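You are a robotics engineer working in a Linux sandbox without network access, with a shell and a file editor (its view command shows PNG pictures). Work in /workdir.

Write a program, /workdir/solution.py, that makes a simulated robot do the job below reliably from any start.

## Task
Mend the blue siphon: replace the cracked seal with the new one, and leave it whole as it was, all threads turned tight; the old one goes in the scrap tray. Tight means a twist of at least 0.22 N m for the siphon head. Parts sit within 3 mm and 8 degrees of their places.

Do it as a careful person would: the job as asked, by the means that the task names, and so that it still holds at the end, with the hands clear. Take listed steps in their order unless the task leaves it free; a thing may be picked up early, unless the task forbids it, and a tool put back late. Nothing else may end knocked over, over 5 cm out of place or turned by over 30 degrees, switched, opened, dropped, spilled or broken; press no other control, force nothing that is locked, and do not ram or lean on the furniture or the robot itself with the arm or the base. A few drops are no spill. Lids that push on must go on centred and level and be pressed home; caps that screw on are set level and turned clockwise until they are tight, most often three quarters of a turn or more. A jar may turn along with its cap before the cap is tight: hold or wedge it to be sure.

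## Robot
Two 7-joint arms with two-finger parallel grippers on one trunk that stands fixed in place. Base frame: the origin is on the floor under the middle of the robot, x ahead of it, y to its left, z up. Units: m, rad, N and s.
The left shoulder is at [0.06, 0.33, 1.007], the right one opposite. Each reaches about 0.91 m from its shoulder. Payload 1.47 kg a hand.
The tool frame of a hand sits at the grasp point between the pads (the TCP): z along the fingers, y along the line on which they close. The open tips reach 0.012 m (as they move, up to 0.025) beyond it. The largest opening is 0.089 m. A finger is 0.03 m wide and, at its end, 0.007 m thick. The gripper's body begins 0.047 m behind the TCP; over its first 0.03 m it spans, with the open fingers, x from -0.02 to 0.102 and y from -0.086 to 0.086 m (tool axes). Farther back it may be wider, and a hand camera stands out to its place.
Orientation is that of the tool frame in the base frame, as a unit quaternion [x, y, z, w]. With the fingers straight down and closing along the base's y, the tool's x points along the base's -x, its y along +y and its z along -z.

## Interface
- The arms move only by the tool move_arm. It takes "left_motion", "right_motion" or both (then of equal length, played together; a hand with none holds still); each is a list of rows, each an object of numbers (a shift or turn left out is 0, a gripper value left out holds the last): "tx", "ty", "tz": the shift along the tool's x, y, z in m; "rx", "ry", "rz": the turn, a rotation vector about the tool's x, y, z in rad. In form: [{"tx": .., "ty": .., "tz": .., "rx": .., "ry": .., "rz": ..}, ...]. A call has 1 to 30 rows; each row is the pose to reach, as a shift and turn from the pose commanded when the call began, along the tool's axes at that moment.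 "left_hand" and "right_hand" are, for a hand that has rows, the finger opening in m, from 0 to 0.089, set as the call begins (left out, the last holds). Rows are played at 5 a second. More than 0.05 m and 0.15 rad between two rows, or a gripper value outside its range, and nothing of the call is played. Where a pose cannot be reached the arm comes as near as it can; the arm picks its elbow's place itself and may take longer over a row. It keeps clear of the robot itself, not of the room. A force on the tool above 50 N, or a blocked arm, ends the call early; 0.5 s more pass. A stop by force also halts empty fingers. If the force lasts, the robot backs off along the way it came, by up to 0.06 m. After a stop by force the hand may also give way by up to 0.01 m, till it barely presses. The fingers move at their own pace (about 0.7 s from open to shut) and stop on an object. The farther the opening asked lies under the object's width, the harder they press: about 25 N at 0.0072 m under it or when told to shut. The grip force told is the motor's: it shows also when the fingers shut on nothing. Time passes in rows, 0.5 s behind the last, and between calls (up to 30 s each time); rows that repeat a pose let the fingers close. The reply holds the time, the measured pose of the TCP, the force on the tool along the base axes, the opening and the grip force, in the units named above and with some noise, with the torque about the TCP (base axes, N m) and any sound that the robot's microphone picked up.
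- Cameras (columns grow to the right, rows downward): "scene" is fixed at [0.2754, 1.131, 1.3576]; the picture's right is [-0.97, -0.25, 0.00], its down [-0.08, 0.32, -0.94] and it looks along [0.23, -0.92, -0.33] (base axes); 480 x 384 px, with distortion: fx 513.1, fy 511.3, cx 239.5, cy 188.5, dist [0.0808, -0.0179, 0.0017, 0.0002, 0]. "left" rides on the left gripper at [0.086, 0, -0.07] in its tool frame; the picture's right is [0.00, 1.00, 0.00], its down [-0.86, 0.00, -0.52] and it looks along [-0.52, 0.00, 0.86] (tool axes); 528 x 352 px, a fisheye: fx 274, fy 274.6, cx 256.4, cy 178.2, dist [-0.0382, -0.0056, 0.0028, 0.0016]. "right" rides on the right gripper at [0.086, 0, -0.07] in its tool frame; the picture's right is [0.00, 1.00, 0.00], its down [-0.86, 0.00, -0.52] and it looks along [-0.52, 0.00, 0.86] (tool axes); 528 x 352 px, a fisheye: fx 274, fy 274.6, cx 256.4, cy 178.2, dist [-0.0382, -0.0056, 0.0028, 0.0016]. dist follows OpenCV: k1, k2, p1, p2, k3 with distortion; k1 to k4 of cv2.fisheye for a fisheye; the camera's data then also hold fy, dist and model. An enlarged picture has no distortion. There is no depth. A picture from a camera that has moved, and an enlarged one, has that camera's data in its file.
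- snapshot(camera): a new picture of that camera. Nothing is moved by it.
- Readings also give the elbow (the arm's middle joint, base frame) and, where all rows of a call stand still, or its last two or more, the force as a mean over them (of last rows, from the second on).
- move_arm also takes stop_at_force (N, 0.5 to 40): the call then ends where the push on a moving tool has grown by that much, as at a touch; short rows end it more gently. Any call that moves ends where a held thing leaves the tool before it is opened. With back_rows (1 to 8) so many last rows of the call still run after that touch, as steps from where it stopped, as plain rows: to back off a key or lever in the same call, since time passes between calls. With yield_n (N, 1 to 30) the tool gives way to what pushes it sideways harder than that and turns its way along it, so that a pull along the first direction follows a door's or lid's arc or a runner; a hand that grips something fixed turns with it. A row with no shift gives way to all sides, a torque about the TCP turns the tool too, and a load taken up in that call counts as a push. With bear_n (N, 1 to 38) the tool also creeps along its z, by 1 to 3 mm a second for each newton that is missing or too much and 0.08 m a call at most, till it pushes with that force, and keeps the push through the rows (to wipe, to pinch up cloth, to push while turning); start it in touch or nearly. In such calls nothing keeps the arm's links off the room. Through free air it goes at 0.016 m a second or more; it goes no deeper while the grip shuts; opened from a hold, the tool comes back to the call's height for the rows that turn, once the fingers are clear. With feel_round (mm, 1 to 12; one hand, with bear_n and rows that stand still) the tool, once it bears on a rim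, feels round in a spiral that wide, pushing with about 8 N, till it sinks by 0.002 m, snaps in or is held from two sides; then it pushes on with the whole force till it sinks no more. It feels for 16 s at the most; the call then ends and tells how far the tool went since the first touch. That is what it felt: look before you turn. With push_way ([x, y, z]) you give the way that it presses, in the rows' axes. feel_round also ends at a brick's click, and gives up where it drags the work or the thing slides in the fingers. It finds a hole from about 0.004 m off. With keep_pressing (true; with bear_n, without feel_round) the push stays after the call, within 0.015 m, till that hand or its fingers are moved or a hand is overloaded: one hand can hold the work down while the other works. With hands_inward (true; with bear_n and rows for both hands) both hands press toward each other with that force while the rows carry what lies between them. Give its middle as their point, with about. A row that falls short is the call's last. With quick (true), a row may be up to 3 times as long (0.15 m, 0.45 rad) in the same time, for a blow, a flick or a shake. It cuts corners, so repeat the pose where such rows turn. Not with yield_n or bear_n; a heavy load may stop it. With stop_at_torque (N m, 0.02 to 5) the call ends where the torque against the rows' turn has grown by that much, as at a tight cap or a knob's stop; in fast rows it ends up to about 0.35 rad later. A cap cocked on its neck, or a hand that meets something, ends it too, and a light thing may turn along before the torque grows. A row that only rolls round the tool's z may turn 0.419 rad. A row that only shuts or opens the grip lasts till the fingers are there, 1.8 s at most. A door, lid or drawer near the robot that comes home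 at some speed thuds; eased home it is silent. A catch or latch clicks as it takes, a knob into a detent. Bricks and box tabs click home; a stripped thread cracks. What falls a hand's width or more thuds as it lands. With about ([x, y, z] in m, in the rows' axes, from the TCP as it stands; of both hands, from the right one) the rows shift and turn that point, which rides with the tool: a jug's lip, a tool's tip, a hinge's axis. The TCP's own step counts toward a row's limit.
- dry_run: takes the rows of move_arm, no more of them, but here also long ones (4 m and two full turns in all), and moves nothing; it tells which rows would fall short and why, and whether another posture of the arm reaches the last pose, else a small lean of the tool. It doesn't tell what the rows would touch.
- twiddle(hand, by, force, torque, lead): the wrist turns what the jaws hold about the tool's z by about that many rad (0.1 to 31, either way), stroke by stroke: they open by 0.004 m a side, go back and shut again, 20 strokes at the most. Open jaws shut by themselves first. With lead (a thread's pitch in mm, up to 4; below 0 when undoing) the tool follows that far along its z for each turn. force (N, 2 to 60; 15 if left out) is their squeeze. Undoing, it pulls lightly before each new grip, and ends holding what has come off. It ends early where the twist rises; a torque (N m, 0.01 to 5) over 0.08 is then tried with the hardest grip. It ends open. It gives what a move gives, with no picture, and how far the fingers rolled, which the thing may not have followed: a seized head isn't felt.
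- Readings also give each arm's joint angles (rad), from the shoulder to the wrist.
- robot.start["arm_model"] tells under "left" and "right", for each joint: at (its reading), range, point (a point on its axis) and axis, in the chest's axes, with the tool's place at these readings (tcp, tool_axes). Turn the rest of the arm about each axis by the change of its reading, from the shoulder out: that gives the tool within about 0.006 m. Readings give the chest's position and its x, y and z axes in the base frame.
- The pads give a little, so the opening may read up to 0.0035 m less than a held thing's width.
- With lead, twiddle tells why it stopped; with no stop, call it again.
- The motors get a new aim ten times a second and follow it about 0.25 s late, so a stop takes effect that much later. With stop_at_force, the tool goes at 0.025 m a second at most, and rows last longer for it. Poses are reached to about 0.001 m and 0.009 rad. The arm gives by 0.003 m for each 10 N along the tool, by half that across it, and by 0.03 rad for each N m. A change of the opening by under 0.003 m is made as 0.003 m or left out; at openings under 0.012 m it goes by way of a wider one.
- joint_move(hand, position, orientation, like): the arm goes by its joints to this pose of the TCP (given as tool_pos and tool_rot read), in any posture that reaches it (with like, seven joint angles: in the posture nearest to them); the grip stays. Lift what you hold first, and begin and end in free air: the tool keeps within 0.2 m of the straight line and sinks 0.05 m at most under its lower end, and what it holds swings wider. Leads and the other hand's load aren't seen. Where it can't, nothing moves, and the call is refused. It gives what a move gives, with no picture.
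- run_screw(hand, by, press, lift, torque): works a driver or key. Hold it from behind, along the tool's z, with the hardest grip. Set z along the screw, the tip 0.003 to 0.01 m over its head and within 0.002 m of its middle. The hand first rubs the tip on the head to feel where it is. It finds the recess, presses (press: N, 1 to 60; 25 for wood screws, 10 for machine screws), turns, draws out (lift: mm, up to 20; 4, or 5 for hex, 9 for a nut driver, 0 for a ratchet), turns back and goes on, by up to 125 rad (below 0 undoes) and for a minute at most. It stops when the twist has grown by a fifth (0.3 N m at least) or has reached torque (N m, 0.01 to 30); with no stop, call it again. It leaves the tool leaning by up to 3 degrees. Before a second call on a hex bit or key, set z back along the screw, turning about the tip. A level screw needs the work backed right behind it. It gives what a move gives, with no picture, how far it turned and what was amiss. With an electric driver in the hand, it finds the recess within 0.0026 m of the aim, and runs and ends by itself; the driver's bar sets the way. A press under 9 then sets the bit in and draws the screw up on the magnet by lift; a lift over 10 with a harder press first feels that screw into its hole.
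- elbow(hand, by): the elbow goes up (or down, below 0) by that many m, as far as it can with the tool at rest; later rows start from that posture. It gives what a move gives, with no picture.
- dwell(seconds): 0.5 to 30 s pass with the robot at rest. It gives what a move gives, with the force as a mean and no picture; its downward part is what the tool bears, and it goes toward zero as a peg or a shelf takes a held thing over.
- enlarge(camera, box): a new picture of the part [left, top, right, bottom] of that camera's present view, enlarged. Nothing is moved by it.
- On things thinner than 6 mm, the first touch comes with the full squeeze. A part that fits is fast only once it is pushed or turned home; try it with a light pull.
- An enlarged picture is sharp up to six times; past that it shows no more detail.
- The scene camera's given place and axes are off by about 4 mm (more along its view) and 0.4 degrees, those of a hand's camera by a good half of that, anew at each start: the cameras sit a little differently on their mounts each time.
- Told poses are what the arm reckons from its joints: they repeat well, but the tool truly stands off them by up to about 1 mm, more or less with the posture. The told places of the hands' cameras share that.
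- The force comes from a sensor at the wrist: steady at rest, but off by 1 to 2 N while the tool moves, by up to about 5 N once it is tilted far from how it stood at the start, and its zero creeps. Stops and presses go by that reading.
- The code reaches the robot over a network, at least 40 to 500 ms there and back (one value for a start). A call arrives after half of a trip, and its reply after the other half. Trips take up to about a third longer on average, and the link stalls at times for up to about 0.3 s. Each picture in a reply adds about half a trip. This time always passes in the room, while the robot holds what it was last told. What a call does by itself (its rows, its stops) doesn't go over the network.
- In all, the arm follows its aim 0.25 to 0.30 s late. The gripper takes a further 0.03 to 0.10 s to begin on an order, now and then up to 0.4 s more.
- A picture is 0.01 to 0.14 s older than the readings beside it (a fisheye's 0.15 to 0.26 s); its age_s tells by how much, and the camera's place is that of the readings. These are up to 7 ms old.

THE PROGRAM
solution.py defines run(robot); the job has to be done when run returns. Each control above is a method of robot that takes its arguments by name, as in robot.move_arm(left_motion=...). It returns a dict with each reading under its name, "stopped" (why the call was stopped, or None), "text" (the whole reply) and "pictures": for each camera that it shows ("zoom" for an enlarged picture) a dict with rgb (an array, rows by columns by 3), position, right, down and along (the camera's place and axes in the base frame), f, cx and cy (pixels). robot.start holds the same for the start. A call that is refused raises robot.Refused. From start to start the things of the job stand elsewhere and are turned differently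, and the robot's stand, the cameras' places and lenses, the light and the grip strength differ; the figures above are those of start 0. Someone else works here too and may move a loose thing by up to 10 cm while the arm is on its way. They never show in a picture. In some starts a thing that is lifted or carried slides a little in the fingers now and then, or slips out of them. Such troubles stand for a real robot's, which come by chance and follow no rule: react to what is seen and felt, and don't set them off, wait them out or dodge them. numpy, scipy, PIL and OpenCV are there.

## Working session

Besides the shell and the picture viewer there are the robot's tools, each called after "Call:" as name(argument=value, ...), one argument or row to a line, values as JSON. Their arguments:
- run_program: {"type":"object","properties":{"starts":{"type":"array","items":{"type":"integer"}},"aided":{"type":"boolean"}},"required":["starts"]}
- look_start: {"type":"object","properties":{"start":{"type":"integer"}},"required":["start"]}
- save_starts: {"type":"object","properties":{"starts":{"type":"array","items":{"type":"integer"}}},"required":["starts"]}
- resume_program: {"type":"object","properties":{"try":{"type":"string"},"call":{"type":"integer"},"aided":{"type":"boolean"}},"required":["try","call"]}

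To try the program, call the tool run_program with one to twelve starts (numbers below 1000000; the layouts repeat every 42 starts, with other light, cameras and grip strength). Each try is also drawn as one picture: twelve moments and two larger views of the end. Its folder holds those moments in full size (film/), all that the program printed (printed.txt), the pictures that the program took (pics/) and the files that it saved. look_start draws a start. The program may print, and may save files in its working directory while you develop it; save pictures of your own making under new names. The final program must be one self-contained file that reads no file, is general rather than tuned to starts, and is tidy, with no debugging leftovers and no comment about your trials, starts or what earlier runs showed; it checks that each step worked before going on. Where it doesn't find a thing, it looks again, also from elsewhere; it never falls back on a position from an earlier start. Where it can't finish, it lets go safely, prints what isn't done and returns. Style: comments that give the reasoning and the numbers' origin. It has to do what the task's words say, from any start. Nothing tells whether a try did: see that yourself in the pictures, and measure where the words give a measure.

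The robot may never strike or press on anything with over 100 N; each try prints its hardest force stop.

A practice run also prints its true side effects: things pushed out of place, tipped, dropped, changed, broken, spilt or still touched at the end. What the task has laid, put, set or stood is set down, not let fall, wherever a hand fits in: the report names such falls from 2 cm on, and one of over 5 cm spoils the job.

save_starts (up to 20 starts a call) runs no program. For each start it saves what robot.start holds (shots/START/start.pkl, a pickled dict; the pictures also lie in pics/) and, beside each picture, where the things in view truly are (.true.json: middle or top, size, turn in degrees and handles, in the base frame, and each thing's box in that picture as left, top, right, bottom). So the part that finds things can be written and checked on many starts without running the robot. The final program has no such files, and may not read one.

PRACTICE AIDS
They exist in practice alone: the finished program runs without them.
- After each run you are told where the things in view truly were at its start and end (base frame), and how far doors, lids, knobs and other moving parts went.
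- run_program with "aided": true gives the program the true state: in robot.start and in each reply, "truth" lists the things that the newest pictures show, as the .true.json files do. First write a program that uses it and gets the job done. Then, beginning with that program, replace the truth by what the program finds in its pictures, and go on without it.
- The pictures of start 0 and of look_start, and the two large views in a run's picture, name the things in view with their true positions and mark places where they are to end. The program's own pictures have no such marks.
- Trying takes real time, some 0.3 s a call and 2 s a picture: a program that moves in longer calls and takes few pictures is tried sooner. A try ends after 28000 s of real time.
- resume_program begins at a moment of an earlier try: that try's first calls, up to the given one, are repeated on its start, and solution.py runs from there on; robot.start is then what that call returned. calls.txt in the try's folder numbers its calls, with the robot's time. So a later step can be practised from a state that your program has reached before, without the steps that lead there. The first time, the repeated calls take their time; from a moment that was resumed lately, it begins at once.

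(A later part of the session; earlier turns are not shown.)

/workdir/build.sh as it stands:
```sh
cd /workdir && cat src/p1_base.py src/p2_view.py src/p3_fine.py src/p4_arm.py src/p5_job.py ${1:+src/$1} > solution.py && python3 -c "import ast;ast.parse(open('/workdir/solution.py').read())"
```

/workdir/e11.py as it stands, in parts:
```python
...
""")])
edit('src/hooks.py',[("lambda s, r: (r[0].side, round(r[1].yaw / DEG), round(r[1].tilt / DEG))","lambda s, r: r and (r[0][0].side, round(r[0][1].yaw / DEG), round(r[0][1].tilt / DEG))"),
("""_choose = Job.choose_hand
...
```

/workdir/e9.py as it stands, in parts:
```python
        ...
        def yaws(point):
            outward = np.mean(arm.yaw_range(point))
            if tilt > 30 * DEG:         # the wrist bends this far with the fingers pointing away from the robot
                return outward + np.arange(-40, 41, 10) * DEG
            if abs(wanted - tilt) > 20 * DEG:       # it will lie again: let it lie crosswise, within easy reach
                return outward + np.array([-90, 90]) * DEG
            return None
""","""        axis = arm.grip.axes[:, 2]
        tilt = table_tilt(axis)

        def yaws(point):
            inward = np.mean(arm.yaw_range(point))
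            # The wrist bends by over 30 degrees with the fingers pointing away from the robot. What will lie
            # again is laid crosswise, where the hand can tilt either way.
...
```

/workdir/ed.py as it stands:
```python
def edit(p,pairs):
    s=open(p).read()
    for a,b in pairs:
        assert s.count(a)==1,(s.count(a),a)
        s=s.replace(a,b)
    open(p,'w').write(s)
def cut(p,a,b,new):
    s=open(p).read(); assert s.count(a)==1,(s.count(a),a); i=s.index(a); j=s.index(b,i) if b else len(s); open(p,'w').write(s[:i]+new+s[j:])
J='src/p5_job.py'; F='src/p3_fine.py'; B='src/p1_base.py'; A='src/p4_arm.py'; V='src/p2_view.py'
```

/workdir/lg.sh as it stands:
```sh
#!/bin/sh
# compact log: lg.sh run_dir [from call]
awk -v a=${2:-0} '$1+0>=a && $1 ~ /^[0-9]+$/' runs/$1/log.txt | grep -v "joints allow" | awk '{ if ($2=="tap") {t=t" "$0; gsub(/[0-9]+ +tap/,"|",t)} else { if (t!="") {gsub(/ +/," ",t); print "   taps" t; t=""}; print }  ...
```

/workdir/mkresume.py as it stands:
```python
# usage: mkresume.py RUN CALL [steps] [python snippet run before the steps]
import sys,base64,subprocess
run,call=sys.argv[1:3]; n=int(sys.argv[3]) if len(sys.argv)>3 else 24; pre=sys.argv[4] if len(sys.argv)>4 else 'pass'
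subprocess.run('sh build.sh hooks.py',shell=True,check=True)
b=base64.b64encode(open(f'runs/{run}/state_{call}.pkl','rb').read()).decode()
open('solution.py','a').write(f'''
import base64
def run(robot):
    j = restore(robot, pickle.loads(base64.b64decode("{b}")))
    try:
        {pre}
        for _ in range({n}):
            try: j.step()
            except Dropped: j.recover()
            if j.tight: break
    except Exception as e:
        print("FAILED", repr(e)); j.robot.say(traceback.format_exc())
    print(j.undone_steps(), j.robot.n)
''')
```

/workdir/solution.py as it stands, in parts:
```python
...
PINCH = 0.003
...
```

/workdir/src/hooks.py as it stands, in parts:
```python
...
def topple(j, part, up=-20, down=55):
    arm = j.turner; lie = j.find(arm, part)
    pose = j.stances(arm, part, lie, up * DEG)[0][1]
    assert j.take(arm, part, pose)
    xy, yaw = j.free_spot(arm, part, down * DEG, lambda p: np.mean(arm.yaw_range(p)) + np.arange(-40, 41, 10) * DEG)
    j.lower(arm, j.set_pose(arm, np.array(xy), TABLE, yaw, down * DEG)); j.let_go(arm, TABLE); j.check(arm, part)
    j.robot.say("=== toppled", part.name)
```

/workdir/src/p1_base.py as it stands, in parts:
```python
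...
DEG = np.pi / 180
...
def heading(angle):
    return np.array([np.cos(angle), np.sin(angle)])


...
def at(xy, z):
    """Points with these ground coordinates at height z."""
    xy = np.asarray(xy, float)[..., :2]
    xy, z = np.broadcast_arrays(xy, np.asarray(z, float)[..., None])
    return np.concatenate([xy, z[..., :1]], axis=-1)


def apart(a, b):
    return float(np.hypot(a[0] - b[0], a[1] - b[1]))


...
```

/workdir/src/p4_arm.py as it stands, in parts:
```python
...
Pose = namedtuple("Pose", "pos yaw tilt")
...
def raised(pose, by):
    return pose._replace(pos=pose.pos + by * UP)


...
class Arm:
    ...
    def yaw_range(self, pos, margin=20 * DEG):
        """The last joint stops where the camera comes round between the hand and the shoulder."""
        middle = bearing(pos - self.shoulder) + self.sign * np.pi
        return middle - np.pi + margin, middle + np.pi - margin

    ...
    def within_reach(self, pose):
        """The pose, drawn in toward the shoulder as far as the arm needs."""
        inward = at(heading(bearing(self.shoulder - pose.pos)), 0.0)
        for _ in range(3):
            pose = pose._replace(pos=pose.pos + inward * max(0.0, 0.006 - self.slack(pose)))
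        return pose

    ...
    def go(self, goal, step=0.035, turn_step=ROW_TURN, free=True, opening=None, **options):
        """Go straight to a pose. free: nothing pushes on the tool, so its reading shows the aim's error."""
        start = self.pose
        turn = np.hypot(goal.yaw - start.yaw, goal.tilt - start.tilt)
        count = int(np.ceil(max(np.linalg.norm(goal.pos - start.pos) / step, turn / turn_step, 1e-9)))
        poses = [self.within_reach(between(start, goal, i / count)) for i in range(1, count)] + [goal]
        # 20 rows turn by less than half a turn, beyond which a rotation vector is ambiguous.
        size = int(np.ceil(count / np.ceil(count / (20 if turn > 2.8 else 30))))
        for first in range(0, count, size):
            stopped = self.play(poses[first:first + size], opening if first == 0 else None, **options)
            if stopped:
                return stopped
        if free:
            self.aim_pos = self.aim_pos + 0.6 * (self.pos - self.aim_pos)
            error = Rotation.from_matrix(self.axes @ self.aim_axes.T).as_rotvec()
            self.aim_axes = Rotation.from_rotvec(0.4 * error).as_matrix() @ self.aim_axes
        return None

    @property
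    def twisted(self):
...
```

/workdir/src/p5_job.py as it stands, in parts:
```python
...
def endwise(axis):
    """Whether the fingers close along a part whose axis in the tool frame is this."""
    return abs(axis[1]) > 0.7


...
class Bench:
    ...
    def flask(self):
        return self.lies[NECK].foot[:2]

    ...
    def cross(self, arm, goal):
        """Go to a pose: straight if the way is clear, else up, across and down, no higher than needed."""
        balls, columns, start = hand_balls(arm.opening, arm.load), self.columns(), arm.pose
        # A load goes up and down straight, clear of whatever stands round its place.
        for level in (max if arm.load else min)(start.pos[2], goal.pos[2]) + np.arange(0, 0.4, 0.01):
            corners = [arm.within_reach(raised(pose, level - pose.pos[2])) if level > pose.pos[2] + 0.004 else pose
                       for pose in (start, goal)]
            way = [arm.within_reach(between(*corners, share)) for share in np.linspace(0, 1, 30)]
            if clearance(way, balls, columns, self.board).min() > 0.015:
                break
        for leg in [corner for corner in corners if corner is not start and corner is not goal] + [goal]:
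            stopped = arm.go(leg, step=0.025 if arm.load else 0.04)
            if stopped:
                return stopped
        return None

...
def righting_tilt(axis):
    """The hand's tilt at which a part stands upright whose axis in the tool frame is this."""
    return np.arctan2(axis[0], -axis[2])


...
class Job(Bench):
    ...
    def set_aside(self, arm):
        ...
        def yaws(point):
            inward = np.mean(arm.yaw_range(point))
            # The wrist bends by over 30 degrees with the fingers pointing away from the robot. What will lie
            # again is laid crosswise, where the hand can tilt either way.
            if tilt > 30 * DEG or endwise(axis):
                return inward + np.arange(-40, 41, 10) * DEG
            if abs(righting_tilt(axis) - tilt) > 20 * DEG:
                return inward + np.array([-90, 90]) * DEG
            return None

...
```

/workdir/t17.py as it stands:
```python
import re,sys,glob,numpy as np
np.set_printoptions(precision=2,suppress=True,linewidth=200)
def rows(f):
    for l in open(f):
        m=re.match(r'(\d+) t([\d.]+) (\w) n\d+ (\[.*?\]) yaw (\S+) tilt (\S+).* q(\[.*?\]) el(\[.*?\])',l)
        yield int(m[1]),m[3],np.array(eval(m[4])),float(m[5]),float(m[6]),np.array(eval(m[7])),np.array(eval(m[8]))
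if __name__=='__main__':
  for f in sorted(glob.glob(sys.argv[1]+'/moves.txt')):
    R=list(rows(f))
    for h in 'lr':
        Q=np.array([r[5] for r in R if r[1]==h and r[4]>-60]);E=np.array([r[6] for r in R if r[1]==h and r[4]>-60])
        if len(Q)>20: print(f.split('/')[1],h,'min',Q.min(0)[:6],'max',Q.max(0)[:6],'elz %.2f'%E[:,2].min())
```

```bash
cd /workdir; python3 - <<'EOF'
from ed import *
cut(J,"            corners = [arm.within_reach(raised(pose, level","            way = [",'''            # Turning a hand that is tilted far would flip its wrist over, so it tilts only at the ends.
            corners = [arm.within_reach(Pose(at(end.pos, max(level, end.pos[2])), end.yaw, min(end.tilt, 20 * DEG)))
                       for end in (start, goal)]
''')
edit(J,[("""        for leg in [corner for corner in corners if corner is not start and corner is not goal] + [goal]:
""","""        detours = [corner for corner, end in zip(corners, (start, goal))
                   if np.linalg.norm(corner.pos - end.pos) > 0.004 or corner.tilt < end.tilt]
        for leg in detours + [goal]:
"""),])
cut(J,"            # The wrist bends by over 30 degrees","            return None\n\n        for _ in range(3):",'''            if tilt > 30 * DEG:
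                # Slantwise, since fingers in line with the forearm flip the wrist over; and the wrist, which is
                # then low and 0.2 behind the fingers, stays away from the flask.
                slants = inward + np.array([-75, -60, -45, 45, 60, 75]) * DEG
                return [yaw for yaw in slants if apart(point[:2] + 0.2 * heading(yaw), self.flask) > 0.15]
            # What will lie again is laid crosswise, where the hand can tilt either way.
            if endwise(axis):
                return inward + np.array([-20, 0, 20]) * DEG
            if abs(righting_tilt(axis) - tilt) > 20 * DEG:
                return inward + np.array([-90, 90]) * DEG
''')
edit('src/hooks.py',[("lambda p: np.mean(arm.yaw_range(p)) + np.arange(-40, 41, 10) * DEG","lambda p: np.mean(arm.yaw_range(p)) + np.array([-60, -45, 45, 60]) * DEG")])
EOF
ls runs/041_start44/*.pkl; python3 mkresume.py 041_start44 57 5; sed -n 55,62p runs/041_start44/calls.txt;  sed -n 164,172p runs/041_start44/calls.txt; wc -l runs/041_start44/calls.txt
```

```text
runs/041_start44/state_57.pkl
runs/041_start44/state_81.pkl
55 108.8 s move_arm
56 110.4 s move_arm
57 112.3 s move_arm
58 115.3 s move_arm
59 118.5 s move_arm
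60 120.4 s move_arm
61 121.9 s move_arm
62 123.3 s dwell
164 302.7 s move_arm
165 304.2 s dwell
166 304.3 s enlarge
167 304.5 s snapshot
168 304.8 s snapshot
169 306.0 s dwell
170 307.4 s move_arm
171 310.1 s move_arm
172 314.1 s joint_move
265 runs/041_start44/calls.txt
```

Call:
resume_program(
  try="041_start44",
  call=226,
  aided=true,
)

```text
start 44: the program ran to its end; ended at 768 s after 209 calls; force stops 0; side effects: none; picture: runs/042_start44/film.png
truly, at the start (base frame, m): siphon flask middle [0.5, 0.188, 0.829], turned -52.0 degrees; new seal middle [0.607, -0.04, 0.753], turned -94.0 degrees; siphon head middle [0.501, 0.187, 0.938], turned -52.0 degrees; scrap top [0.69, 0.205, 0.744], turned -90.0 degrees; grate bar middle [0.484, -0.23, 0.757], turned 0.0 degrees
truly, at the end (base frame, m): siphon flask middle [0.499, 0.189, 0.829], turned -55.0 degrees; new seal middle [0.499, 0.189, 0.92], turned 26.0 degrees; siphon head middle [0.5, 0.189, 0.938], turned -52.0 degrees; cracked seal middle [0.689, 0.206, 0.753], turned -56.0 degrees; scrap top [0.69, 0.205, 0.744], turned -90.0 degrees; scrap tray middle [0.69, 0.205, 0.754], turned -90.0 degrees; spares dish middle [0.607, -0.04, 0.746], turned -94.0 degrees; firebrick middle [0.478, -0.383, 0.751], turned 0.0 degrees; firebrick middle [0.478, -0.469, 0.751], turned 0.0 degrees; siphon leaflet middle [0.893, 0.06, 0.873], turned -87.0 degrees
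[] 206
```

```bash
cd /workdir; d=$(ls runs | tail -1); ./lg.sh $d 0 220 | head -70; python3 - <<EOF
from t17 import *
for r in rows('/workdir/runs/$d/moves.txt'):
    if abs(r[4])>30 and r[4]>-60: print(r[0],r[2],r[3],r[4],r[5],r[6])
EOF
```

```text
0 choose_hand new seal table -> ('left', -5, -25)
5 look l new seal yaw -5 [467.3 -75.5 756.8] y 175.1 lean 90 q [0.33] dg [ 0.3 -0.3 -0. ] err [-0.7 0.5 0.8] -95.00 90
13 take left new seal -> True
19 lower left -> 0.90
25 look l new seal yaw 195 [466. -76.8 749.9] q [1.0] dg [-1.8 0.1 0.9] err [-0. 0.2 0.9] 30.00 0
25 move new seal flask -> None
25 choose_hand new seal flask -> ('left', 225, 0)
29 look l new seal yaw 225 [465.9 -76.7 750.2] q [1.0] dg [0.1 0.1 1.2] err [-0.1 0.3 1.2] 30.00 0
37 take left new seal -> True
41 look l flask yaw 222 [499.3 188.7 829. ] q [1.0] dg [-0. -0.1 0. ] err [-0.7 0.7 0. ] -53.00 0
46 lower left -> 0.20
 taps | [ 0.4 -0. ] 0.18
51 look l new seal yaw 222 [499.5 188.9 920. ] q [0.82] dg [-0.2 0.2 0. ] err [-0.5 -0.1 0. ] 27.00 0
51 move new seal flask -> None
51 choose_hand valve table -> ('left', 22, -25)
57 look l valve yaw 62 [711.8 49.9 750.6] y -158.5 lean 95 q [0.47] dg [0.9 0.5 0.1] err [0.8 0.9 0.6] -68.00 91
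65 take left valve -> True
71 lower left -> 1.40
77 look l valve yaw 202 [713.7 51.6 752.4] q [1.0] dg [-2.5 0. -0.1] err [-0.3 0.6 0.4] 136.00 0
77 move valve flask -> None
77 choose_hand valve flask -> ('left', 207, 0)
81 look l valve yaw 207 [713.8 51.5 752.5] q [1.0] dg [ 0.1 -0.1 -0. ] err [-0.2 0.5 0.5] 136.00 0
89 take left valve -> True
93 look l new seal yaw 202 [499.3 189.2 920.1] q [0.8] dg [-0.2 0.3 0.1] err [-0.7 0.2 0.1] 27.00 0
97 lower left -> 0.20
 taps | [ 0. -0.2] 0.19
102 look l valve yaw 202 [498.8 189.6 935.7] q [1.0] dg [-0.5 0.5 0.2] err [-0.2 0.6 -0.3] 131.00 0
102 move valve flask -> None
106 look l head yaw 216 [479.9 49.1 775.4] y -144.2 lean 0 q [0.87] dg [0. 0.4 0.4] err [-0.1 1.1 0.4] -144.00 0
114 take left head -> True
118 look l valve yaw 302 [499.4 189.2 935.2] q [0.89] dg [ 0.7 -0.4 -0.3] err [ 0.4 0.2 -0.8] 131.00 0
123 look l valve yaw 302 [499.3 189.3 935.6] q [0.87] dg [-0. 0.1 0.1] err [ 0.3 0.3 -0.4] 131.00 0
129 look l valve yaw 302 [498.8 189.7 935.7] q [0.93] dg [-0.5 0.4 0.2] err [-0.2 0.7 -0.3] 132.00 0
134 lower left -> 6.10
134 short 6.15 [ 0.5 -0.1]
135 ! left stopped in row 3 (left hand): it sank and bears again, or is held from two sides; the commanded pose is now the measured one [('the left tool went since the first touch', [-0.0002, -0.0009, -0.0057])]
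135 short 0.45 [-0.2 -0.7]
135 short 0.45 [-0.2 -0.7]
136 set_head_on -> True
142 slip 0.61 0.97
142 undone 767.41 None
154 slip 0.56 -0.71
154 undone 586.33 None
166 slip 0.61 0.56
166 undone 407.60 None
178 slip 0.57 -0.29
178 undone 226.75 None
190 slip 0.61 0.24
190 undone 47.28 None
198 ! left stopped in row 20 (left hand): the torque grew by the amount asked; the commanded pose is now the measured one []
202 slip 0.36 -0.38
202 undone 0.08 stopped in row 20 (left hand): the torque grew by the amount asked; the commanded pose is now the measured one
206 screw_head_down -> True
16 [ 0.45 -0.08  0.81] -165.1 55.2 [ 1.51  0.61 -0.49  2.   -1.14  0.75  2.32] [0.1  0.13 1.22]
17 [ 0.45 -0.08  0.79] -165.0 55.0 [ 1.51  0.64 -0.49  1.99 -1.15  0.73  2.35] [0.1  0.12 1.21]
18 [ 0.45 -0.08  0.78] -165.2 55.0 [ 1.5   0.68 -0.48  1.98 -1.15  0.72  2.38] [0.1  0.11 1.21]
19 [ 0.45 -0.08  0.77] -164.6 54.9 [ 1.5   0.71 -0.48  1.96 -1.15  0.71  2.39] [0.1  0.11 1.2 ]
20 [ 0.45 -0.08  0.77] -164.6 55.0 [ 1.5   0.71 -0.48  1.96 -1.15  0.71  2.39] [0.1  0.11 1.2 ]
21 [ 0.45 -0.08  0.81] -164.7 55.1 [ 1.51  0.61 -0.48  1.99 -1.13  0.76  2.31] [0.1  0.13 1.22]
68 [0.7  0.05 0.81] -158.0 55.0 [ 1.36  1.19 -1.03  1.71 -0.02  0.21  1.36] [0.16 0.06 1.09]
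69 [0.7  0.05 0.79] -157.9 54.9 [ 1.35  1.23 -1.02  1.7  -0.01  0.2   1.38] [0.17 0.06 1.08]
70 [0.7  0.05 0.78] -157.9 54.9 [ 1.34  1.26 -1.01  1.69  0.    0.19  1.39] [0.17 0.06 1.07]
71 [0.7  0.05 0.77] -157.9 54.9 [ 1.34  1.28 -1.01  1.67  0.01  0.19  1.41] [0.17 0.06 1.06]
72 [0.7  0.05 0.77] -157.9 54.9 [ 1.34  1.28 -1.01  1.67  0.01  0.19  1.41] [0.17 0.06 1.06]
73 [0.7  0.04 0.81] -157.9 54.9 [ 1.36  1.19 -1.03  1.71 -0.01  0.21  1.35] [0.16 0.06 1.09]
```

```bash
cd /workdir; python3 - <<'EOF'
from ed import *
edit(J,[("np.array([-75, -60, -45, 45, 60, 75])","np.array([-90, -75, -60, 60, 75, 90])")])
EOF
sh build.sh hooks.py
```

```text
(no output)
```

Call:
run_program(
  starts=[53,54,55,56,57,58,59,60,61,62,63,64],
  aided=true,
)

```text
start 53: the program ran to its end; ended at 606 s after 337 calls; force stops 0; side effects: none; picture: runs/043_start53/film.png
truly, at the start (base frame, m): siphon flask middle [0.597, 0.042, 0.829], turned -58.0 degrees; new seal middle [0.734, -0.078, 0.753], turned -121.0 degrees; siphon head middle [0.597, 0.042, 0.938], turned -58.0 degrees; scrap top [0.74, 0.155, 0.744], turned -90.0 degrees; grate bar middle [0.534, -0.28, 0.757], turned 0.0 degrees
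truly, at the end (base frame, m): siphon flask middle [0.596, 0.043, 0.829], turned -59.0 degrees; new seal middle [0.595, 0.043, 0.92], turned -77.0 degrees; siphon head middle [0.596, 0.042, 0.938], turned -59.0 degrees; cracked seal middle [0.739, 0.154, 0.753], turned -124.0 degrees; scrap top [0.74, 0.155, 0.744], turned -90.0 degrees
The siphon is mended.

start 54: the program ran to its end; ended at 576 s after 326 calls; force stops 0; side effects: none; picture: runs/043_start54/film.png
truly, at the start (base frame, m): siphon flask middle [0.456, -0.127, 0.829], turned -110.0 degrees; new seal middle [0.53, -0.264, 0.753], turned -75.0 degrees; siphon head middle [0.456, -0.128, 0.938], turned -110.0 degrees; scrap top [0.615, -0.06, 0.744], turned 36.0 degrees; grate bar middle [0.434, -0.43, 0.757], turned 0.0 degrees; grate bar middle [0.47, -0.43, 0.757], turned 0.0 degrees; grate bar middle [0.506, -0.43, 0.757], turned 0.0 degrees; spares dish middle [0.53, -0.264, 0.746], turned -75.0 degrees; grate bar middle [0.542, -0.43, 0.757], turned 0.0 degrees; grate bar middle [0.578, -0.43, 0.757], turned 0.0 degrees; bar rest middle [0.56, -0.43, 0.746], turned -90.0 degrees
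truly, at the end (base frame, m): siphon flask middle [0.454, -0.128, 0.829], turned -110.0 degrees; siphon head middle [0.454, -0.128, 0.938], turned -118.0 degrees; cracked seal middle [0.616, -0.06, 0.753], turned -111.0 degrees; scrap top [0.615, -0.06, 0.744], turned 36.0 degrees; grate bar middle [0.434, -0.43, 0.757], turned 0.0 degrees; grate bar middle [0.47, -0.43, 0.757], turned 0.0 degrees; grate bar middle [0.506, -0.43, 0.757], turned 0.0 degrees
The siphon is mended.

start 55: the program ran to its end; ended at 612 s after 325 calls; force stops 0; side effects: none; picture: runs/043_start55/film.png
truly, at the start (base frame, m): siphon flask middle [0.501, 0.158, 0.829], turned -84.0 degrees; new seal middle [0.49, -0.067, 0.753], turned -88.0 degrees; siphon head middle [0.501, 0.157, 0.938], turned -84.0 degrees; scrap top [0.64, 0.155, 0.744], turned -90.0 degrees; spares dish middle [0.49, -0.067, 0.746], turned -88.0 degrees
truly, at the end (base frame, m): siphon flask middle [0.5, 0.158, 0.829], turned -84.0 degrees; new seal middle [0.5, 0.159, 0.92], turned -87.0 degrees; siphon head middle [0.5, 0.158, 0.938], turned -81.0 degrees; cracked seal middle [0.639, 0.155, 0.753], turned -69.0 degrees; scrap top [0.64, 0.155, 0.744], turned -90.0 degrees; firebrick middle [0.428, -0.433, 0.751], turned 0.0 degrees; grate bar middle [0.434, -0.28, 0.757], turned 0.0 degrees; firebrick middle [0.428, -0.519, 0.751], turned 0.0 degrees; grate bar middle [0.47, -0.28, 0.757], turned 0.0 degrees
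The siphon is mended.

start 56: the program ran to its end; ended at 792 s after 519 calls; force stops 0; side effects: ss valve is still touched; picture: runs/043_start56/film.png
truly, at the start (base frame, m): siphon flask middle [0.55, 0.139, 0.829], turned -70.0 degrees; new seal middle [0.509, -0.058, 0.753], turned -72.0 degrees; siphon head middle [0.55, 0.139, 0.938], turned -70.0 degrees; scrap top [0.686, 0.103, 0.744], turned -106.0 degrees; spares dish middle [0.509, -0.058, 0.746], turned -72.0 degrees; grate bar middle [0.484, -0.23, 0.757], turned 0.0 degrees; grate bar middle [0.52, -0.23, 0.757], turned 0.0 degrees
truly, at the end (base frame, m): siphon flask middle [0.55, 0.138, 0.829], turned -69.0 degrees; new seal middle [0.551, 0.137, 0.92], turned -68.0 degrees; brass valve middle [0.602, 0.017, 1.022], turned -69.0 degrees; siphon head middle [0.469, 0.224, 0.775], turned -75.0 degrees; cracked seal middle [0.688, 0.104, 0.753], turned -87.0 degrees; scrap top [0.686, 0.103, 0.744], turned -106.0 degrees; scrap tray middle [0.686, 0.103, 0.754], turned -106.0 degrees; spares dish middle [0.509, -0.059, 0.746], turned -72.0 degrees; grate bar middle [0.592, -0.23, 0.757], turned 0.0 degrees; grate bar middle [0.628, -0.23, 0.757], turned 0.0 degrees; grate bar middle [0.556, -0.23, 0.757], turned 0.0 degrees; grate bar middle [0.664, -0.23, 0.757], turned 0.0 degrees; grate bar middle [0.52, -0.23, 0.757], turned 0.0 degrees; bar rest middle [0.61, -0.23, 0.746], turned -90.0 degrees; grate bar middle [0.7, -0.23, 0.757], turned 0.0 degrees; siphon leaflet middle [0.933, 0.054, 0.873], turned -95.0 degrees
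Stopped: the left arm was stopped on its way: the arm fell short.
Not done: the valve into the new seal; the head back on, tight.

start 57: the program ran to its end; ended at 638 s after 353 calls; force stops 0; side effects: none; picture: runs/043_start57/film.png
truly, at the start (base frame, m): siphon flask middle [0.382, -0.073, 0.829], turned -93.0 degrees; new seal middle [0.377, -0.184, 0.753], turned -86.0 degrees; siphon head middle [0.382, -0.073, 0.938], turned -93.0 degrees; scrap top [0.532, -0.065, 0.744], turned 28.0 degrees
truly, at the end (base frame, m): siphon flask middle [0.382, -0.073, 0.829], turned -91.0 degrees; siphon head middle [0.382, -0.073, 0.938], turned -88.0 degrees; cracked seal middle [0.533, -0.066, 0.753], turned -120.0 degrees; scrap top [0.532, -0.065, 0.744], turned 28.0 degrees; grate bar middle [0.384, -0.38, 0.757], turned 0.0 degrees; grate bar middle [0.42, -0.38, 0.757], turned 0.0 degrees; grate bar middle [0.456, -0.38, 0.757], turned 0.0 degrees; firebrick middle [0.378, -0.533, 0.751], turned 0.0 degrees; grate bar middle [0.492, -0.38, 0.757], turned 0.0 degrees; grate bar middle [0.528, -0.38, 0.757], turned 0.0 degrees
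The siphon is mended.

start 58: the program ran to its end; ended at 540 s after 370 calls; force stops 0; side effects: none; picture: runs/043_start58/film.png
truly, at the start (base frame, m): siphon flask middle [0.42, 0.042, 0.829], turned -61.0 degrees; new seal middle [0.553, -0.085, 0.753], turned -91.0 degrees; siphon head middle [0.42, 0.042, 0.938], turned -61.0 degrees; scrap top [0.575, 0.052, 0.744], turned -72.0 degrees
truly, at the end (base frame, m): siphon flask middle [0.419, 0.042, 0.829], turned -60.0 degrees; new seal middle [0.42, 0.041, 0.92], turned -89.0 degrees; brass valve middle [0.419, 0.041, 0.936], turned -89.0 degrees; siphon head middle [0.461, 0.164, 0.775], turned 28.0 degrees; cracked seal middle [0.575, 0.052, 0.753], turned -58.0 degrees; scrap top [0.575, 0.052, 0.744], turned -72.0 degrees; firebrick middle [0.378, -0.433, 0.751], turned 0.0 degrees; grate bar middle [0.384, -0.28, 0.757], turned 0.0 degrees; firebrick middle [0.378, -0.519, 0.751], turned 0.0 degrees; grate bar middle [0.42, -0.28, 0.757], turned 0.0 degrees; grate bar middle [0.456, -0.28, 0.757], turned 0.0 degrees; grate bar middle [0.492, -0.28, 0.757], turned 0.0 degrees
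Stopped: the same step keeps failing.
Not done: the valve into the new seal; the head back on, tight.

start 59: the program ran to its end; ended at 622 s after 363 calls; force stops 0; side effects: none; picture: runs/043_start59/film.png
truly, at the start (base frame, m): siphon flask middle [0.614, 0.008, 0.829], turned -68.0 degrees; new seal middle [0.735, -0.049, 0.753], turned -90.0 degrees; siphon head middle [0.614, 0.007, 0.938], turned -68.0 degrees; scrap top [0.74, 0.105, 0.744], turned -90.0 degrees
truly, at the end (base frame, m): siphon flask middle [0.612, 0.008, 0.829], turned -68.0 degrees; siphon head middle [0.612, 0.008, 0.938], turned -63.0 degrees; cracked seal middle [0.74, 0.105, 0.753], turned -125.0 degrees; scrap top [0.74, 0.105, 0.744], turned -90.0 degrees
The siphon is mended.

start 60: the program ran to its end; ended at 604 s after 321 calls; force stops 0; side effects: none; picture: runs/043_start60/film.png
truly, at the start (base frame, m): siphon flask middle [0.675, -0.065, 0.829], turned -88.0 degrees; new seal middle [0.636, -0.255, 0.753], turned -79.0 degrees; siphon head middle [0.675, -0.066, 0.938], turned -88.0 degrees; scrap top [0.499, -0.114, 0.744], turned 128.0 degrees; scrap tray middle [0.499, -0.114, 0.754], turned 128.0 degrees; grate bar middle [0.434, -0.43, 0.757], turned 0.0 degrees; grate bar middle [0.47, -0.43, 0.757], turned 0.0 degrees
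truly, at the end (base frame, m): siphon flask middle [0.673, -0.066, 0.829], turned -88.0 degrees; new seal middle [0.676, -0.07, 0.929], turned -104.0 degrees; siphon head middle [0.673, -0.066, 0.938], turned -88.0 degrees; cracked seal middle [0.498, -0.114, 0.753], turned -86.0 degrees; scrap top [0.499, -0.114, 0.744], turned 128.0 degrees; grate bar middle [0.434, -0.43, 0.757], turned 0.0 degrees; grate bar middle [0.47, -0.43, 0.757], turned 0.0 degrees; grate bar middle [0.506, -0.43, 0.757], turned 0.0 degrees
The siphon is mended.

start 61: the program ran to its end; ended at 672 s after 324 calls; force stops 0; side effects: none; picture: runs/043_start61/film.png
truly, at the start (base frame, m): siphon flask middle [0.482, 0.099, 0.829], turned -67.0 degrees; new seal middle [0.583, -0.153, 0.753], turned -90.0 degrees; siphon head middle [0.482, 0.098, 0.938], turned -67.0 degrees; scrap top [0.629, -0.014, 0.744], turned -28.0 degrees; grate bar middle [0.434, -0.33, 0.757], turned 0.0 degrees; spares dish middle [0.583, -0.153, 0.746], turned -90.0 degrees; grate bar middle [0.47, -0.33, 0.757], turned 0.0 degrees
truly, at the end (base frame, m): siphon flask middle [0.481, 0.1, 0.829], turned -66.0 degrees; new seal middle [0.481, 0.1, 0.92], turned -90.0 degrees; siphon head middle [0.481, 0.1, 0.938], turned -64.0 degrees; cracked seal middle [0.63, -0.014, 0.753], turned -72.0 degrees; scrap top [0.629, -0.014, 0.744], turned -28.0 degrees; grate bar middle [0.434, -0.33, 0.757], turned 0.0 degrees; firebrick middle [0.428, -0.483, 0.751], turned 0.0 degrees; grate bar middle [0.47, -0.33, 0.757], turned 0.0 degrees; grate bar middle [0.506, -0.33, 0.757], turned 0.0 degrees; firebrick middle [0.428, -0.569, 0.751], turned 0.0 degrees
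The siphon is mended.

start 62: the program ran to its end; ended at 596 s after 329 calls; force stops 0; side effects: none; picture: runs/043_start62/film.png
truly, at the start (base frame, m): siphon flask middle [0.452, -0.028, 0.829], turned -121.0 degrees; new seal middle [0.485, -0.167, 0.753], turned -88.0 degrees; siphon head middle [0.452, -0.029, 0.938], turned -121.0 degrees; scrap top [0.64, 0.055, 0.744], turned -90.0 degrees
truly, at the end (base frame, m): siphon flask middle [0.45, -0.029, 0.829], turned -120.0 degrees; new seal middle [0.45, -0.029, 0.92], turned -91.0 degrees; siphon head middle [0.45, -0.029, 0.938], turned -115.0 degrees; cracked seal middle [0.641, 0.054, 0.753], turned -124.0 degrees; scrap top [0.64, 0.055, 0.744], turned -90.0 degrees; grate bar middle [0.434, -0.38, 0.757], turned 0.0 degrees; grate bar middle [0.47, -0.38, 0.757], turned 0.0 degrees; firebrick middle [0.428, -0.533, 0.751], turned 0.0 degrees; grate bar middle [0.506, -0.38, 0.757], turned 0.0 degrees
The siphon is mended.

start 63: the program ran to its end; ended at 641 s after 365 calls; force stops 0; side effects: none; picture: runs/043_start63/film.png
truly, at the start (base frame, m): siphon flask middle [0.569, 0.092, 0.829], turned -77.0 degrees; new seal middle [0.699, -0.14, 0.753], turned -121.0 degrees; siphon head middle [0.569, 0.091, 0.938], turned -77.0 degrees; scrap top [0.74, 0.105, 0.744], turned -90.0 degrees
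truly, at the end (base frame, m): siphon flask middle [0.567, 0.093, 0.829], turned -79.0 degrees; new seal middle [0.566, 0.093, 0.92], turned -73.0 degrees; siphon head middle [0.567, 0.092, 0.938], turned -86.0 degrees; cracked seal middle [0.741, 0.105, 0.753], turned -81.0 degrees; scrap top [0.74, 0.105, 0.744], turned -90.0 degrees
The siphon is mended.

start 64: the program ran to its end; ended at 629 s after 348 calls; force stops 0; side effects: none; picture: runs/043_start64/film.png
truly, at the start (base frame, m): siphon flask middle [0.516, -0.02, 0.829], turned -46.0 degrees; new seal middle [0.674, -0.021, 0.753], turned -111.0 degrees; siphon head middle [0.516, -0.02, 0.938], turned -46.0 degrees; scrap top [0.69, 0.105, 0.744], turned -90.0 degrees; grate bar middle [0.484, -0.33, 0.757], turned 0.0 degrees; grate bar middle [0.52, -0.33, 0.757], turned 0.0 degrees
truly, at the end (base frame, m): siphon flask middle [0.515, -0.021, 0.829], turned -46.0 degrees; new seal middle [0.514, -0.016, 0.929], turned -76.0 degrees; siphon head middle [0.515, -0.021, 0.938], turned -44.0 degrees; cracked seal middle [0.69, 0.105, 0.753], turned -47.0 degrees; scrap top [0.69, 0.105, 0.744], turned -90.0 degrees; grate bar middle [0.484, -0.33, 0.757], turned 0.0 degrees; firebrick middle [0.478, -0.483, 0.751], turned 0.0 degrees
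The siphon is mended.
```

```bash
cd /workdir; for s in 60 64; do echo == $s; ./lg.sh 043_start$s 168 230 | grep -v "slip\|undone" | head -42; done
```

```text
== 60
169 look r new seal yaw -43 [ 636.2 -255.7 752.9] q [1.0] dg [ 4.2 4.3 -0.1] err [ 0.2 -0.7 -0.1] -79.00 0
177 take right new seal -> True
181 look r flask yaw -57 [673.5 -66.6 829. ] q [1.0] dg [0.8 0.9 0. ] err [-0.5 -0.6 0. ] -88.00 0
186 lower right -> -0.00
 taps | [-0.3 0.4] -0.02
191 look r new seal yaw -67 [672.5 -67. 920.4] q [0.83] dg [-0.9 -0.8 0.4] err [-0.5 -1. 0.4] -93.00 0
191 move new seal flask -> None
191 choose_hand valve flask -> ('right', -70, 0)
195 look r valve yaw -70 [ 435.4 -260.6 752.5] q [0.96] dg [ 0.2 -0.1 0. ] err [ 0.4 -0.6 0.5] -91.00 0
203 take right valve -> True
207 look r new seal yaw -67 [672.8 -66.9 920.5] q [0.84] dg [0.3 0.2 0.5] err [-0.2 -0.9 0.5] -93.00 0
211 lower right -> 0.30
 taps | [-0.1 -0. ] 0.29
216 look r valve yaw -67 [672. -67. 935.6] q [0.98] dg [-0.7 0.1 0.1] err [-0. -1. -0.4] -89.00 0
216 move valve flask -> None
221 look r head yaw -47 [583.8 28.2 775.2] y -47.0 lean 0 q [0.83] dg [-0.1 0.2 0.2] err [-0.2 0.2 0.2] -47.00 0
229 take right head -> True
233 look r valve yaw -95 [671.7 -67. 935.6] q [1.0] dg [-0.2 -0. 0.1] err [-0.3 -1. -0.4] -89.00 0
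238 look r valve yaw -95 [671.6 -66.8 935.4] q [1.0] dg [-0.1 0.2 -0.1] err [-0.4 -0.8 -0.6] -89.00 0
244 look r valve yaw -95 [670.9 -67.2 935.3] q [1.0] dg [-0.7 -0.4 -0.2] err [-0.1 -1.2 -0.7] -89.00 0
249 lower right -> 0.30
249 short 0.25 [-0. 0.1]
249 short 0.25 [-0. 0.1]
249 short 0.25 [-0. 0.1]
250 set_head_on -> True
312 ! right stopped in row 21 (right hand): the torque grew by the amount asked; the commanded pose is now the measured one []
320 screw_head_down -> True
321 calls 321
== 64
172 lower left -> -0.10
177 look l scrap tray yaw 301 [690.7 104.9 754. ] q [0.47] dg [ 0.6 -0. 0. ] err [ 0.7 -0.1 0. ] -90.00 0
180 look l cracked seal yaw 301 [690.7 104.7 753.8] q [0.96] dg [-0.2 0.2 0.8] err [ 0.7 -0.3 0.8] -47.00 0
180 move cracked seal tray -> None
180 choose_hand new seal flask -> ('left', 290, 0)
184 look l new seal yaw 240 [674.1 -20.8 753.5] q [1.0] dg [-1.9 3.2 0.5] err [0.1 0.2 0.5] -111.00 0
192 take left new seal -> True
196 look l flask yaw 292 [515.9 -21. 829. ] q [1.0] dg [0.1 0.4 0. ] err [ 0.9 -0. 0. ] -46.00 0
201 lower left -> 0.20
 taps | [-0.1 -0.6] 0.18
206 look l new seal yaw 292 [515.7 -21.4 921.1] q [0.96] dg [-0.1 0.2 1.1] err [ 0.7 -0.4 1.1] -110.00 0
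206 move new seal flask -> None
206 choose_hand valve flask -> ('left', 211, 0)
209 look l valve yaw 211 [ 481.2 -159.8 752.9] q [1.0] dg [1.1 0.4 0.4] err [ 1.2 -0.8 0.9] -48.00 0
217 take left valve -> True
221 look l new seal yaw 212 [516. -21.4 921.1] q [0.97] dg [0.2 0.2 1.1] err [ 1. -0.4 1.1] -110.00 0
225 lower left -> 0.10
 taps | [-0.1 -0. ] 0.09
230 look l valve yaw 212 [516.6 -22. 936.6] q [1.0] dg [ 0.9 -0.4 1.1] err [ 0.6 -0. 0.6] -47.00 0
230 move valve flask -> None
236 look r head yaw -204 [489.6 119.4 776. ] y -24.1 lean 0 q [0.92] dg [0.4 0.2 1. ] err [-0.4 -0.6 1. ] -24.00 0
244 take right head -> True
248 look r valve yaw -232 [515.5 -22.8 936.7] q [1.0] dg [-0.9 -0.7 1.2] err [-0.5 -0.8 0.7] -47.00 0
253 look r valve yaw -232 [515.3 -22.9 936.4] q [1.0] dg [ 0.1 -0.3 0.9] err [-0.7 -0.9 0.4] -47.00 0
259 look r valve yaw -232 [514.8 -23.4 936.7] q [1.0] dg [-0.4 -0.6 1.2] err [-0.2 -1.4 0.7] -46.00 0
264 lower right -> 5.80
264 short 5.75 [-0.2 0.1]
265 ! right [('the right tool went since the first touch', [0.0001, -0.0001, -0.0001])]
265 short -0.15 [1. 0.2]
265 short -0.15 [1. 0.2]
266 set_head_on -> True
339 ! right stopped in row 20 (right hand): the torque grew by the amount asked; the commanded pose is now the measured one []
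347 screw_head_down -> True
348 calls 348
```

```bash
cd /workdir; for s in 56 58; do echo == $s; ./lg.sh 043_start$s 180 230 | grep -v "slip\|undone" | head -36; done
```

```text
== 56
181 take left new seal -> True
185 look l flask yaw 229 [550.6 137.6 829. ] q [1.0] dg [-0.1 0.1 0. ] err [ 0.6 -0.4 0. ] -69.00 0
190 lower left -> -0.20
 taps | [ 0.1 -0.1] -0.23
195 look l new seal yaw 229 [550.9 137.2 920. ] q [0.97] dg [ 0.4 -0.4 -0. ] err [-0.1 -0.8 -0. ] -73.00 0
195 move new seal flask -> None
195 choose_hand valve flask -> ('left', 228, 0)
199 look l valve NONE None
202 scan left valve -> [array([706.7, 4. , 740. ]), array([ 573.1, -162.1, 744. ])]
205 look l valve yaw 228 [706.9 3.6 752.9] q [1.0] dg [ 0.2 -0.3 0.4] err [ 0.9 -0.4 0.9] -65.00 0
205 take left valve -> False
205 move valve flask -> None
205 choose_hand valve flask -> ('left', 283, -8)
208 look l valve yaw 223 [706.7 3.8 752.8] q [1.0] dg [-0.1 0.2 0.3] err [ 0.7 -0.2 0.8] -65.00 0
216 take left valve -> True
220 look l new seal yaw 279 [551.5 137.2 920. ] q [1.0] dg [ 0.5 -0. 0. ] err [ 0.5 -0.8 0. ] -73.00 0
225 lower left -> 4.70
 taps | [0.1 0.8] 4.70 | [-0.1 -0.9] 5.80 | [ 1. -0.1] 5.90 | [-1. -0.] 4.40 | [-1. 1.5] -0.30
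238 look l valve yaw 279 [550.7 137.4 935. ] q [1.0] dg [ 0.3 -1.3 -0.5] err [ 0.7 -0.6 -1. ] -70.00 0
238 move valve flask -> None
243 look l head yaw 316 [468.3 223.6 774.8] y -74.4 lean 0 q [0.79] dg [ 0.2 -0.2 -0.2] err [ 0.3 0.6 -0.2] -75.00 0
253 take left head -> True
258 look l valve yaw 285 [551.3 137.4 934.4] q [1.0] dg [ 0.6 -0.1 -1.1] err [ 0.3 -0.6 -1.6] -70.00 0
263 look l valve yaw 285 [551. 135.1 935.9] y 83.9 lean 40 q [0.68] dg [ -1.1 -10.6 3.4] err [ 0. -2.9 -0.1] -70.00 0
267 look l new seal yaw 285 [550.9 136.7 920.2] q [0.95] dg [-1.2 -0.6 0.2] err [-0.1 -0.3 0.2] -70.00 0
273 look l new seal yaw 285 [551. 136.8 920.3] q [0.97] dg [0.1 0.1 0.3] err [ 0. -0.2 0.3] -70.00 0
283 lower left -> 0.10
290 look l head yaw 316 [469. 223.7 774.5] y -74.6 lean 0 q [0.8] dg [ 0.5 0.1 -0.5] err [ 0. 0.7 -0.5] -75.00 0
290 set_head_on -> False
290 choose_hand valve table -> ('left', 264, 0)
295 look l valve yaw 264 [550.7 137. 934.7] q [1.0] dg [ 0.6 9.9 -4.1] err [ 0.7 -1. -1.3] -70.00 0
295 take left valve -> False
295 move valve table -> None
295 choose_hand valve table -> ('left', 269, 0)
298 look l valve yaw 269 [550.9 137.3 934.6] q [1.0] dg [ 0.1 0.1 -0.9] err [ 0.9 -0.7 -1.4] -70.00 0
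306 take left valve -> True
== 58
183 scan left cracked seal -> [array([312.8, 1.6, 911. ]), array([416.3, 41.3, 911. ])]
187 look l cracked seal NONE None
190 look l cracked seal yaw 215 [416.8 44. 923.7] y -40.5 lean 26 q [0.0] dg [-2.4 5.3 4.5] err [-2.2 2. 3.7] -59.00 0
190 take left cracked seal -> False
190 move cracked seal tray -> None
190 choose_hand cracked seal tray -> ('left', 140, 0)
193 look l cracked seal yaw 140 [419. 42.5 919.3] q [0.95] dg [ 5.1 -4. -5.3] err [-0. 0.5 -0.7] -59.00 0
193 take left cracked seal -> False
193 move cracked seal tray -> None
193 choose_hand cracked seal tray -> ('left', 141, 0)
196 look l cracked seal yaw 141 [418.9 42.6 919.6] q [0.96] dg [-0.2 0.1 -0.4] err [-0.1 0.6 -0.4] -59.00 0
204 take left cracked seal -> True
208 look l scrap tray yaw 141 [574.6 52.4 754. ] y 18.3 lean 0 q [0.56] dg [-1.4 4.4 0. ] err [-0.4 0.4 0. ] -72.00 0
213 lower left -> -0.30
218 look l scrap tray yaw 141 [574.4 52.4 754. ] y 18.3 lean 0 q [0.57] dg [-0.2 -0. 0. ] err [-0.6 0.4 0. ] -72.00 0
221 look l cracked seal yaw 141 [574.9 52.6 752.7] q [0.96] dg [-0.2 -0.5 -0.3] err [-0.1 0.6 -0.3] -58.00 0
221 move cracked seal tray -> None
221 choose_hand new seal flask -> ('left', 140, 0)
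225 look l new seal yaw 140 [552.9 -84.6 752. ] q [1.0] dg [ 0.9 3.4 -1. ] err [-0.1 0.4 -1. ] -91.00 0
233 take left new seal -> True
237 look l flask yaw 141 [419.1 42.4 829. ] q [1.0] dg [0.1 0.1 0. ] err [0.1 0.4 0. ] -60.00 0
242 lower left -> -0.00
 taps | [ 0.3 -0.4] -0.01
247 look l new seal yaw 141 [419.3 41.8 919.9] q [0.91] dg [-0.2 -0.2 -0.1] err [-0.7 0.8 -0.1] -88.00 0
247 move new seal flask -> None
247 choose_hand valve flask -> ('left', 145, 0)
252 look l valve yaw 145 [ 375.2 -112.4 752. ] q [1.0] dg [-0.3 -0. -0.5] err [-0.8 0.6 -0. ] -85.00 0
260 take left valve -> True
264 look l new seal yaw 141 [419.2 42.1 919.9] q [0.92] dg [-0.1 0.3 -0.1] err [-0.8 1.1 -0.1] -88.00 0
268 lower left -> -0.00
 taps | [-0.2 -0.3] -0.03
273 look l valve yaw 141 [416.9 42. 936.3] y 1.2 lean 32 q [0.56] dg [-8.7 0.2 2.8] err [-2.1 1. 0.3] -89.00 0
273 move valve flask -> None
273 choose_hand valve table -> ('left', 181, 0)
277 look l valve yaw 181 [418.3 41.7 935. ] q [1.0] dg [ 8. -0.2 -3.3] err [-0.7 0.7 -1. ] -89.00 0
277 take left valve -> False
```

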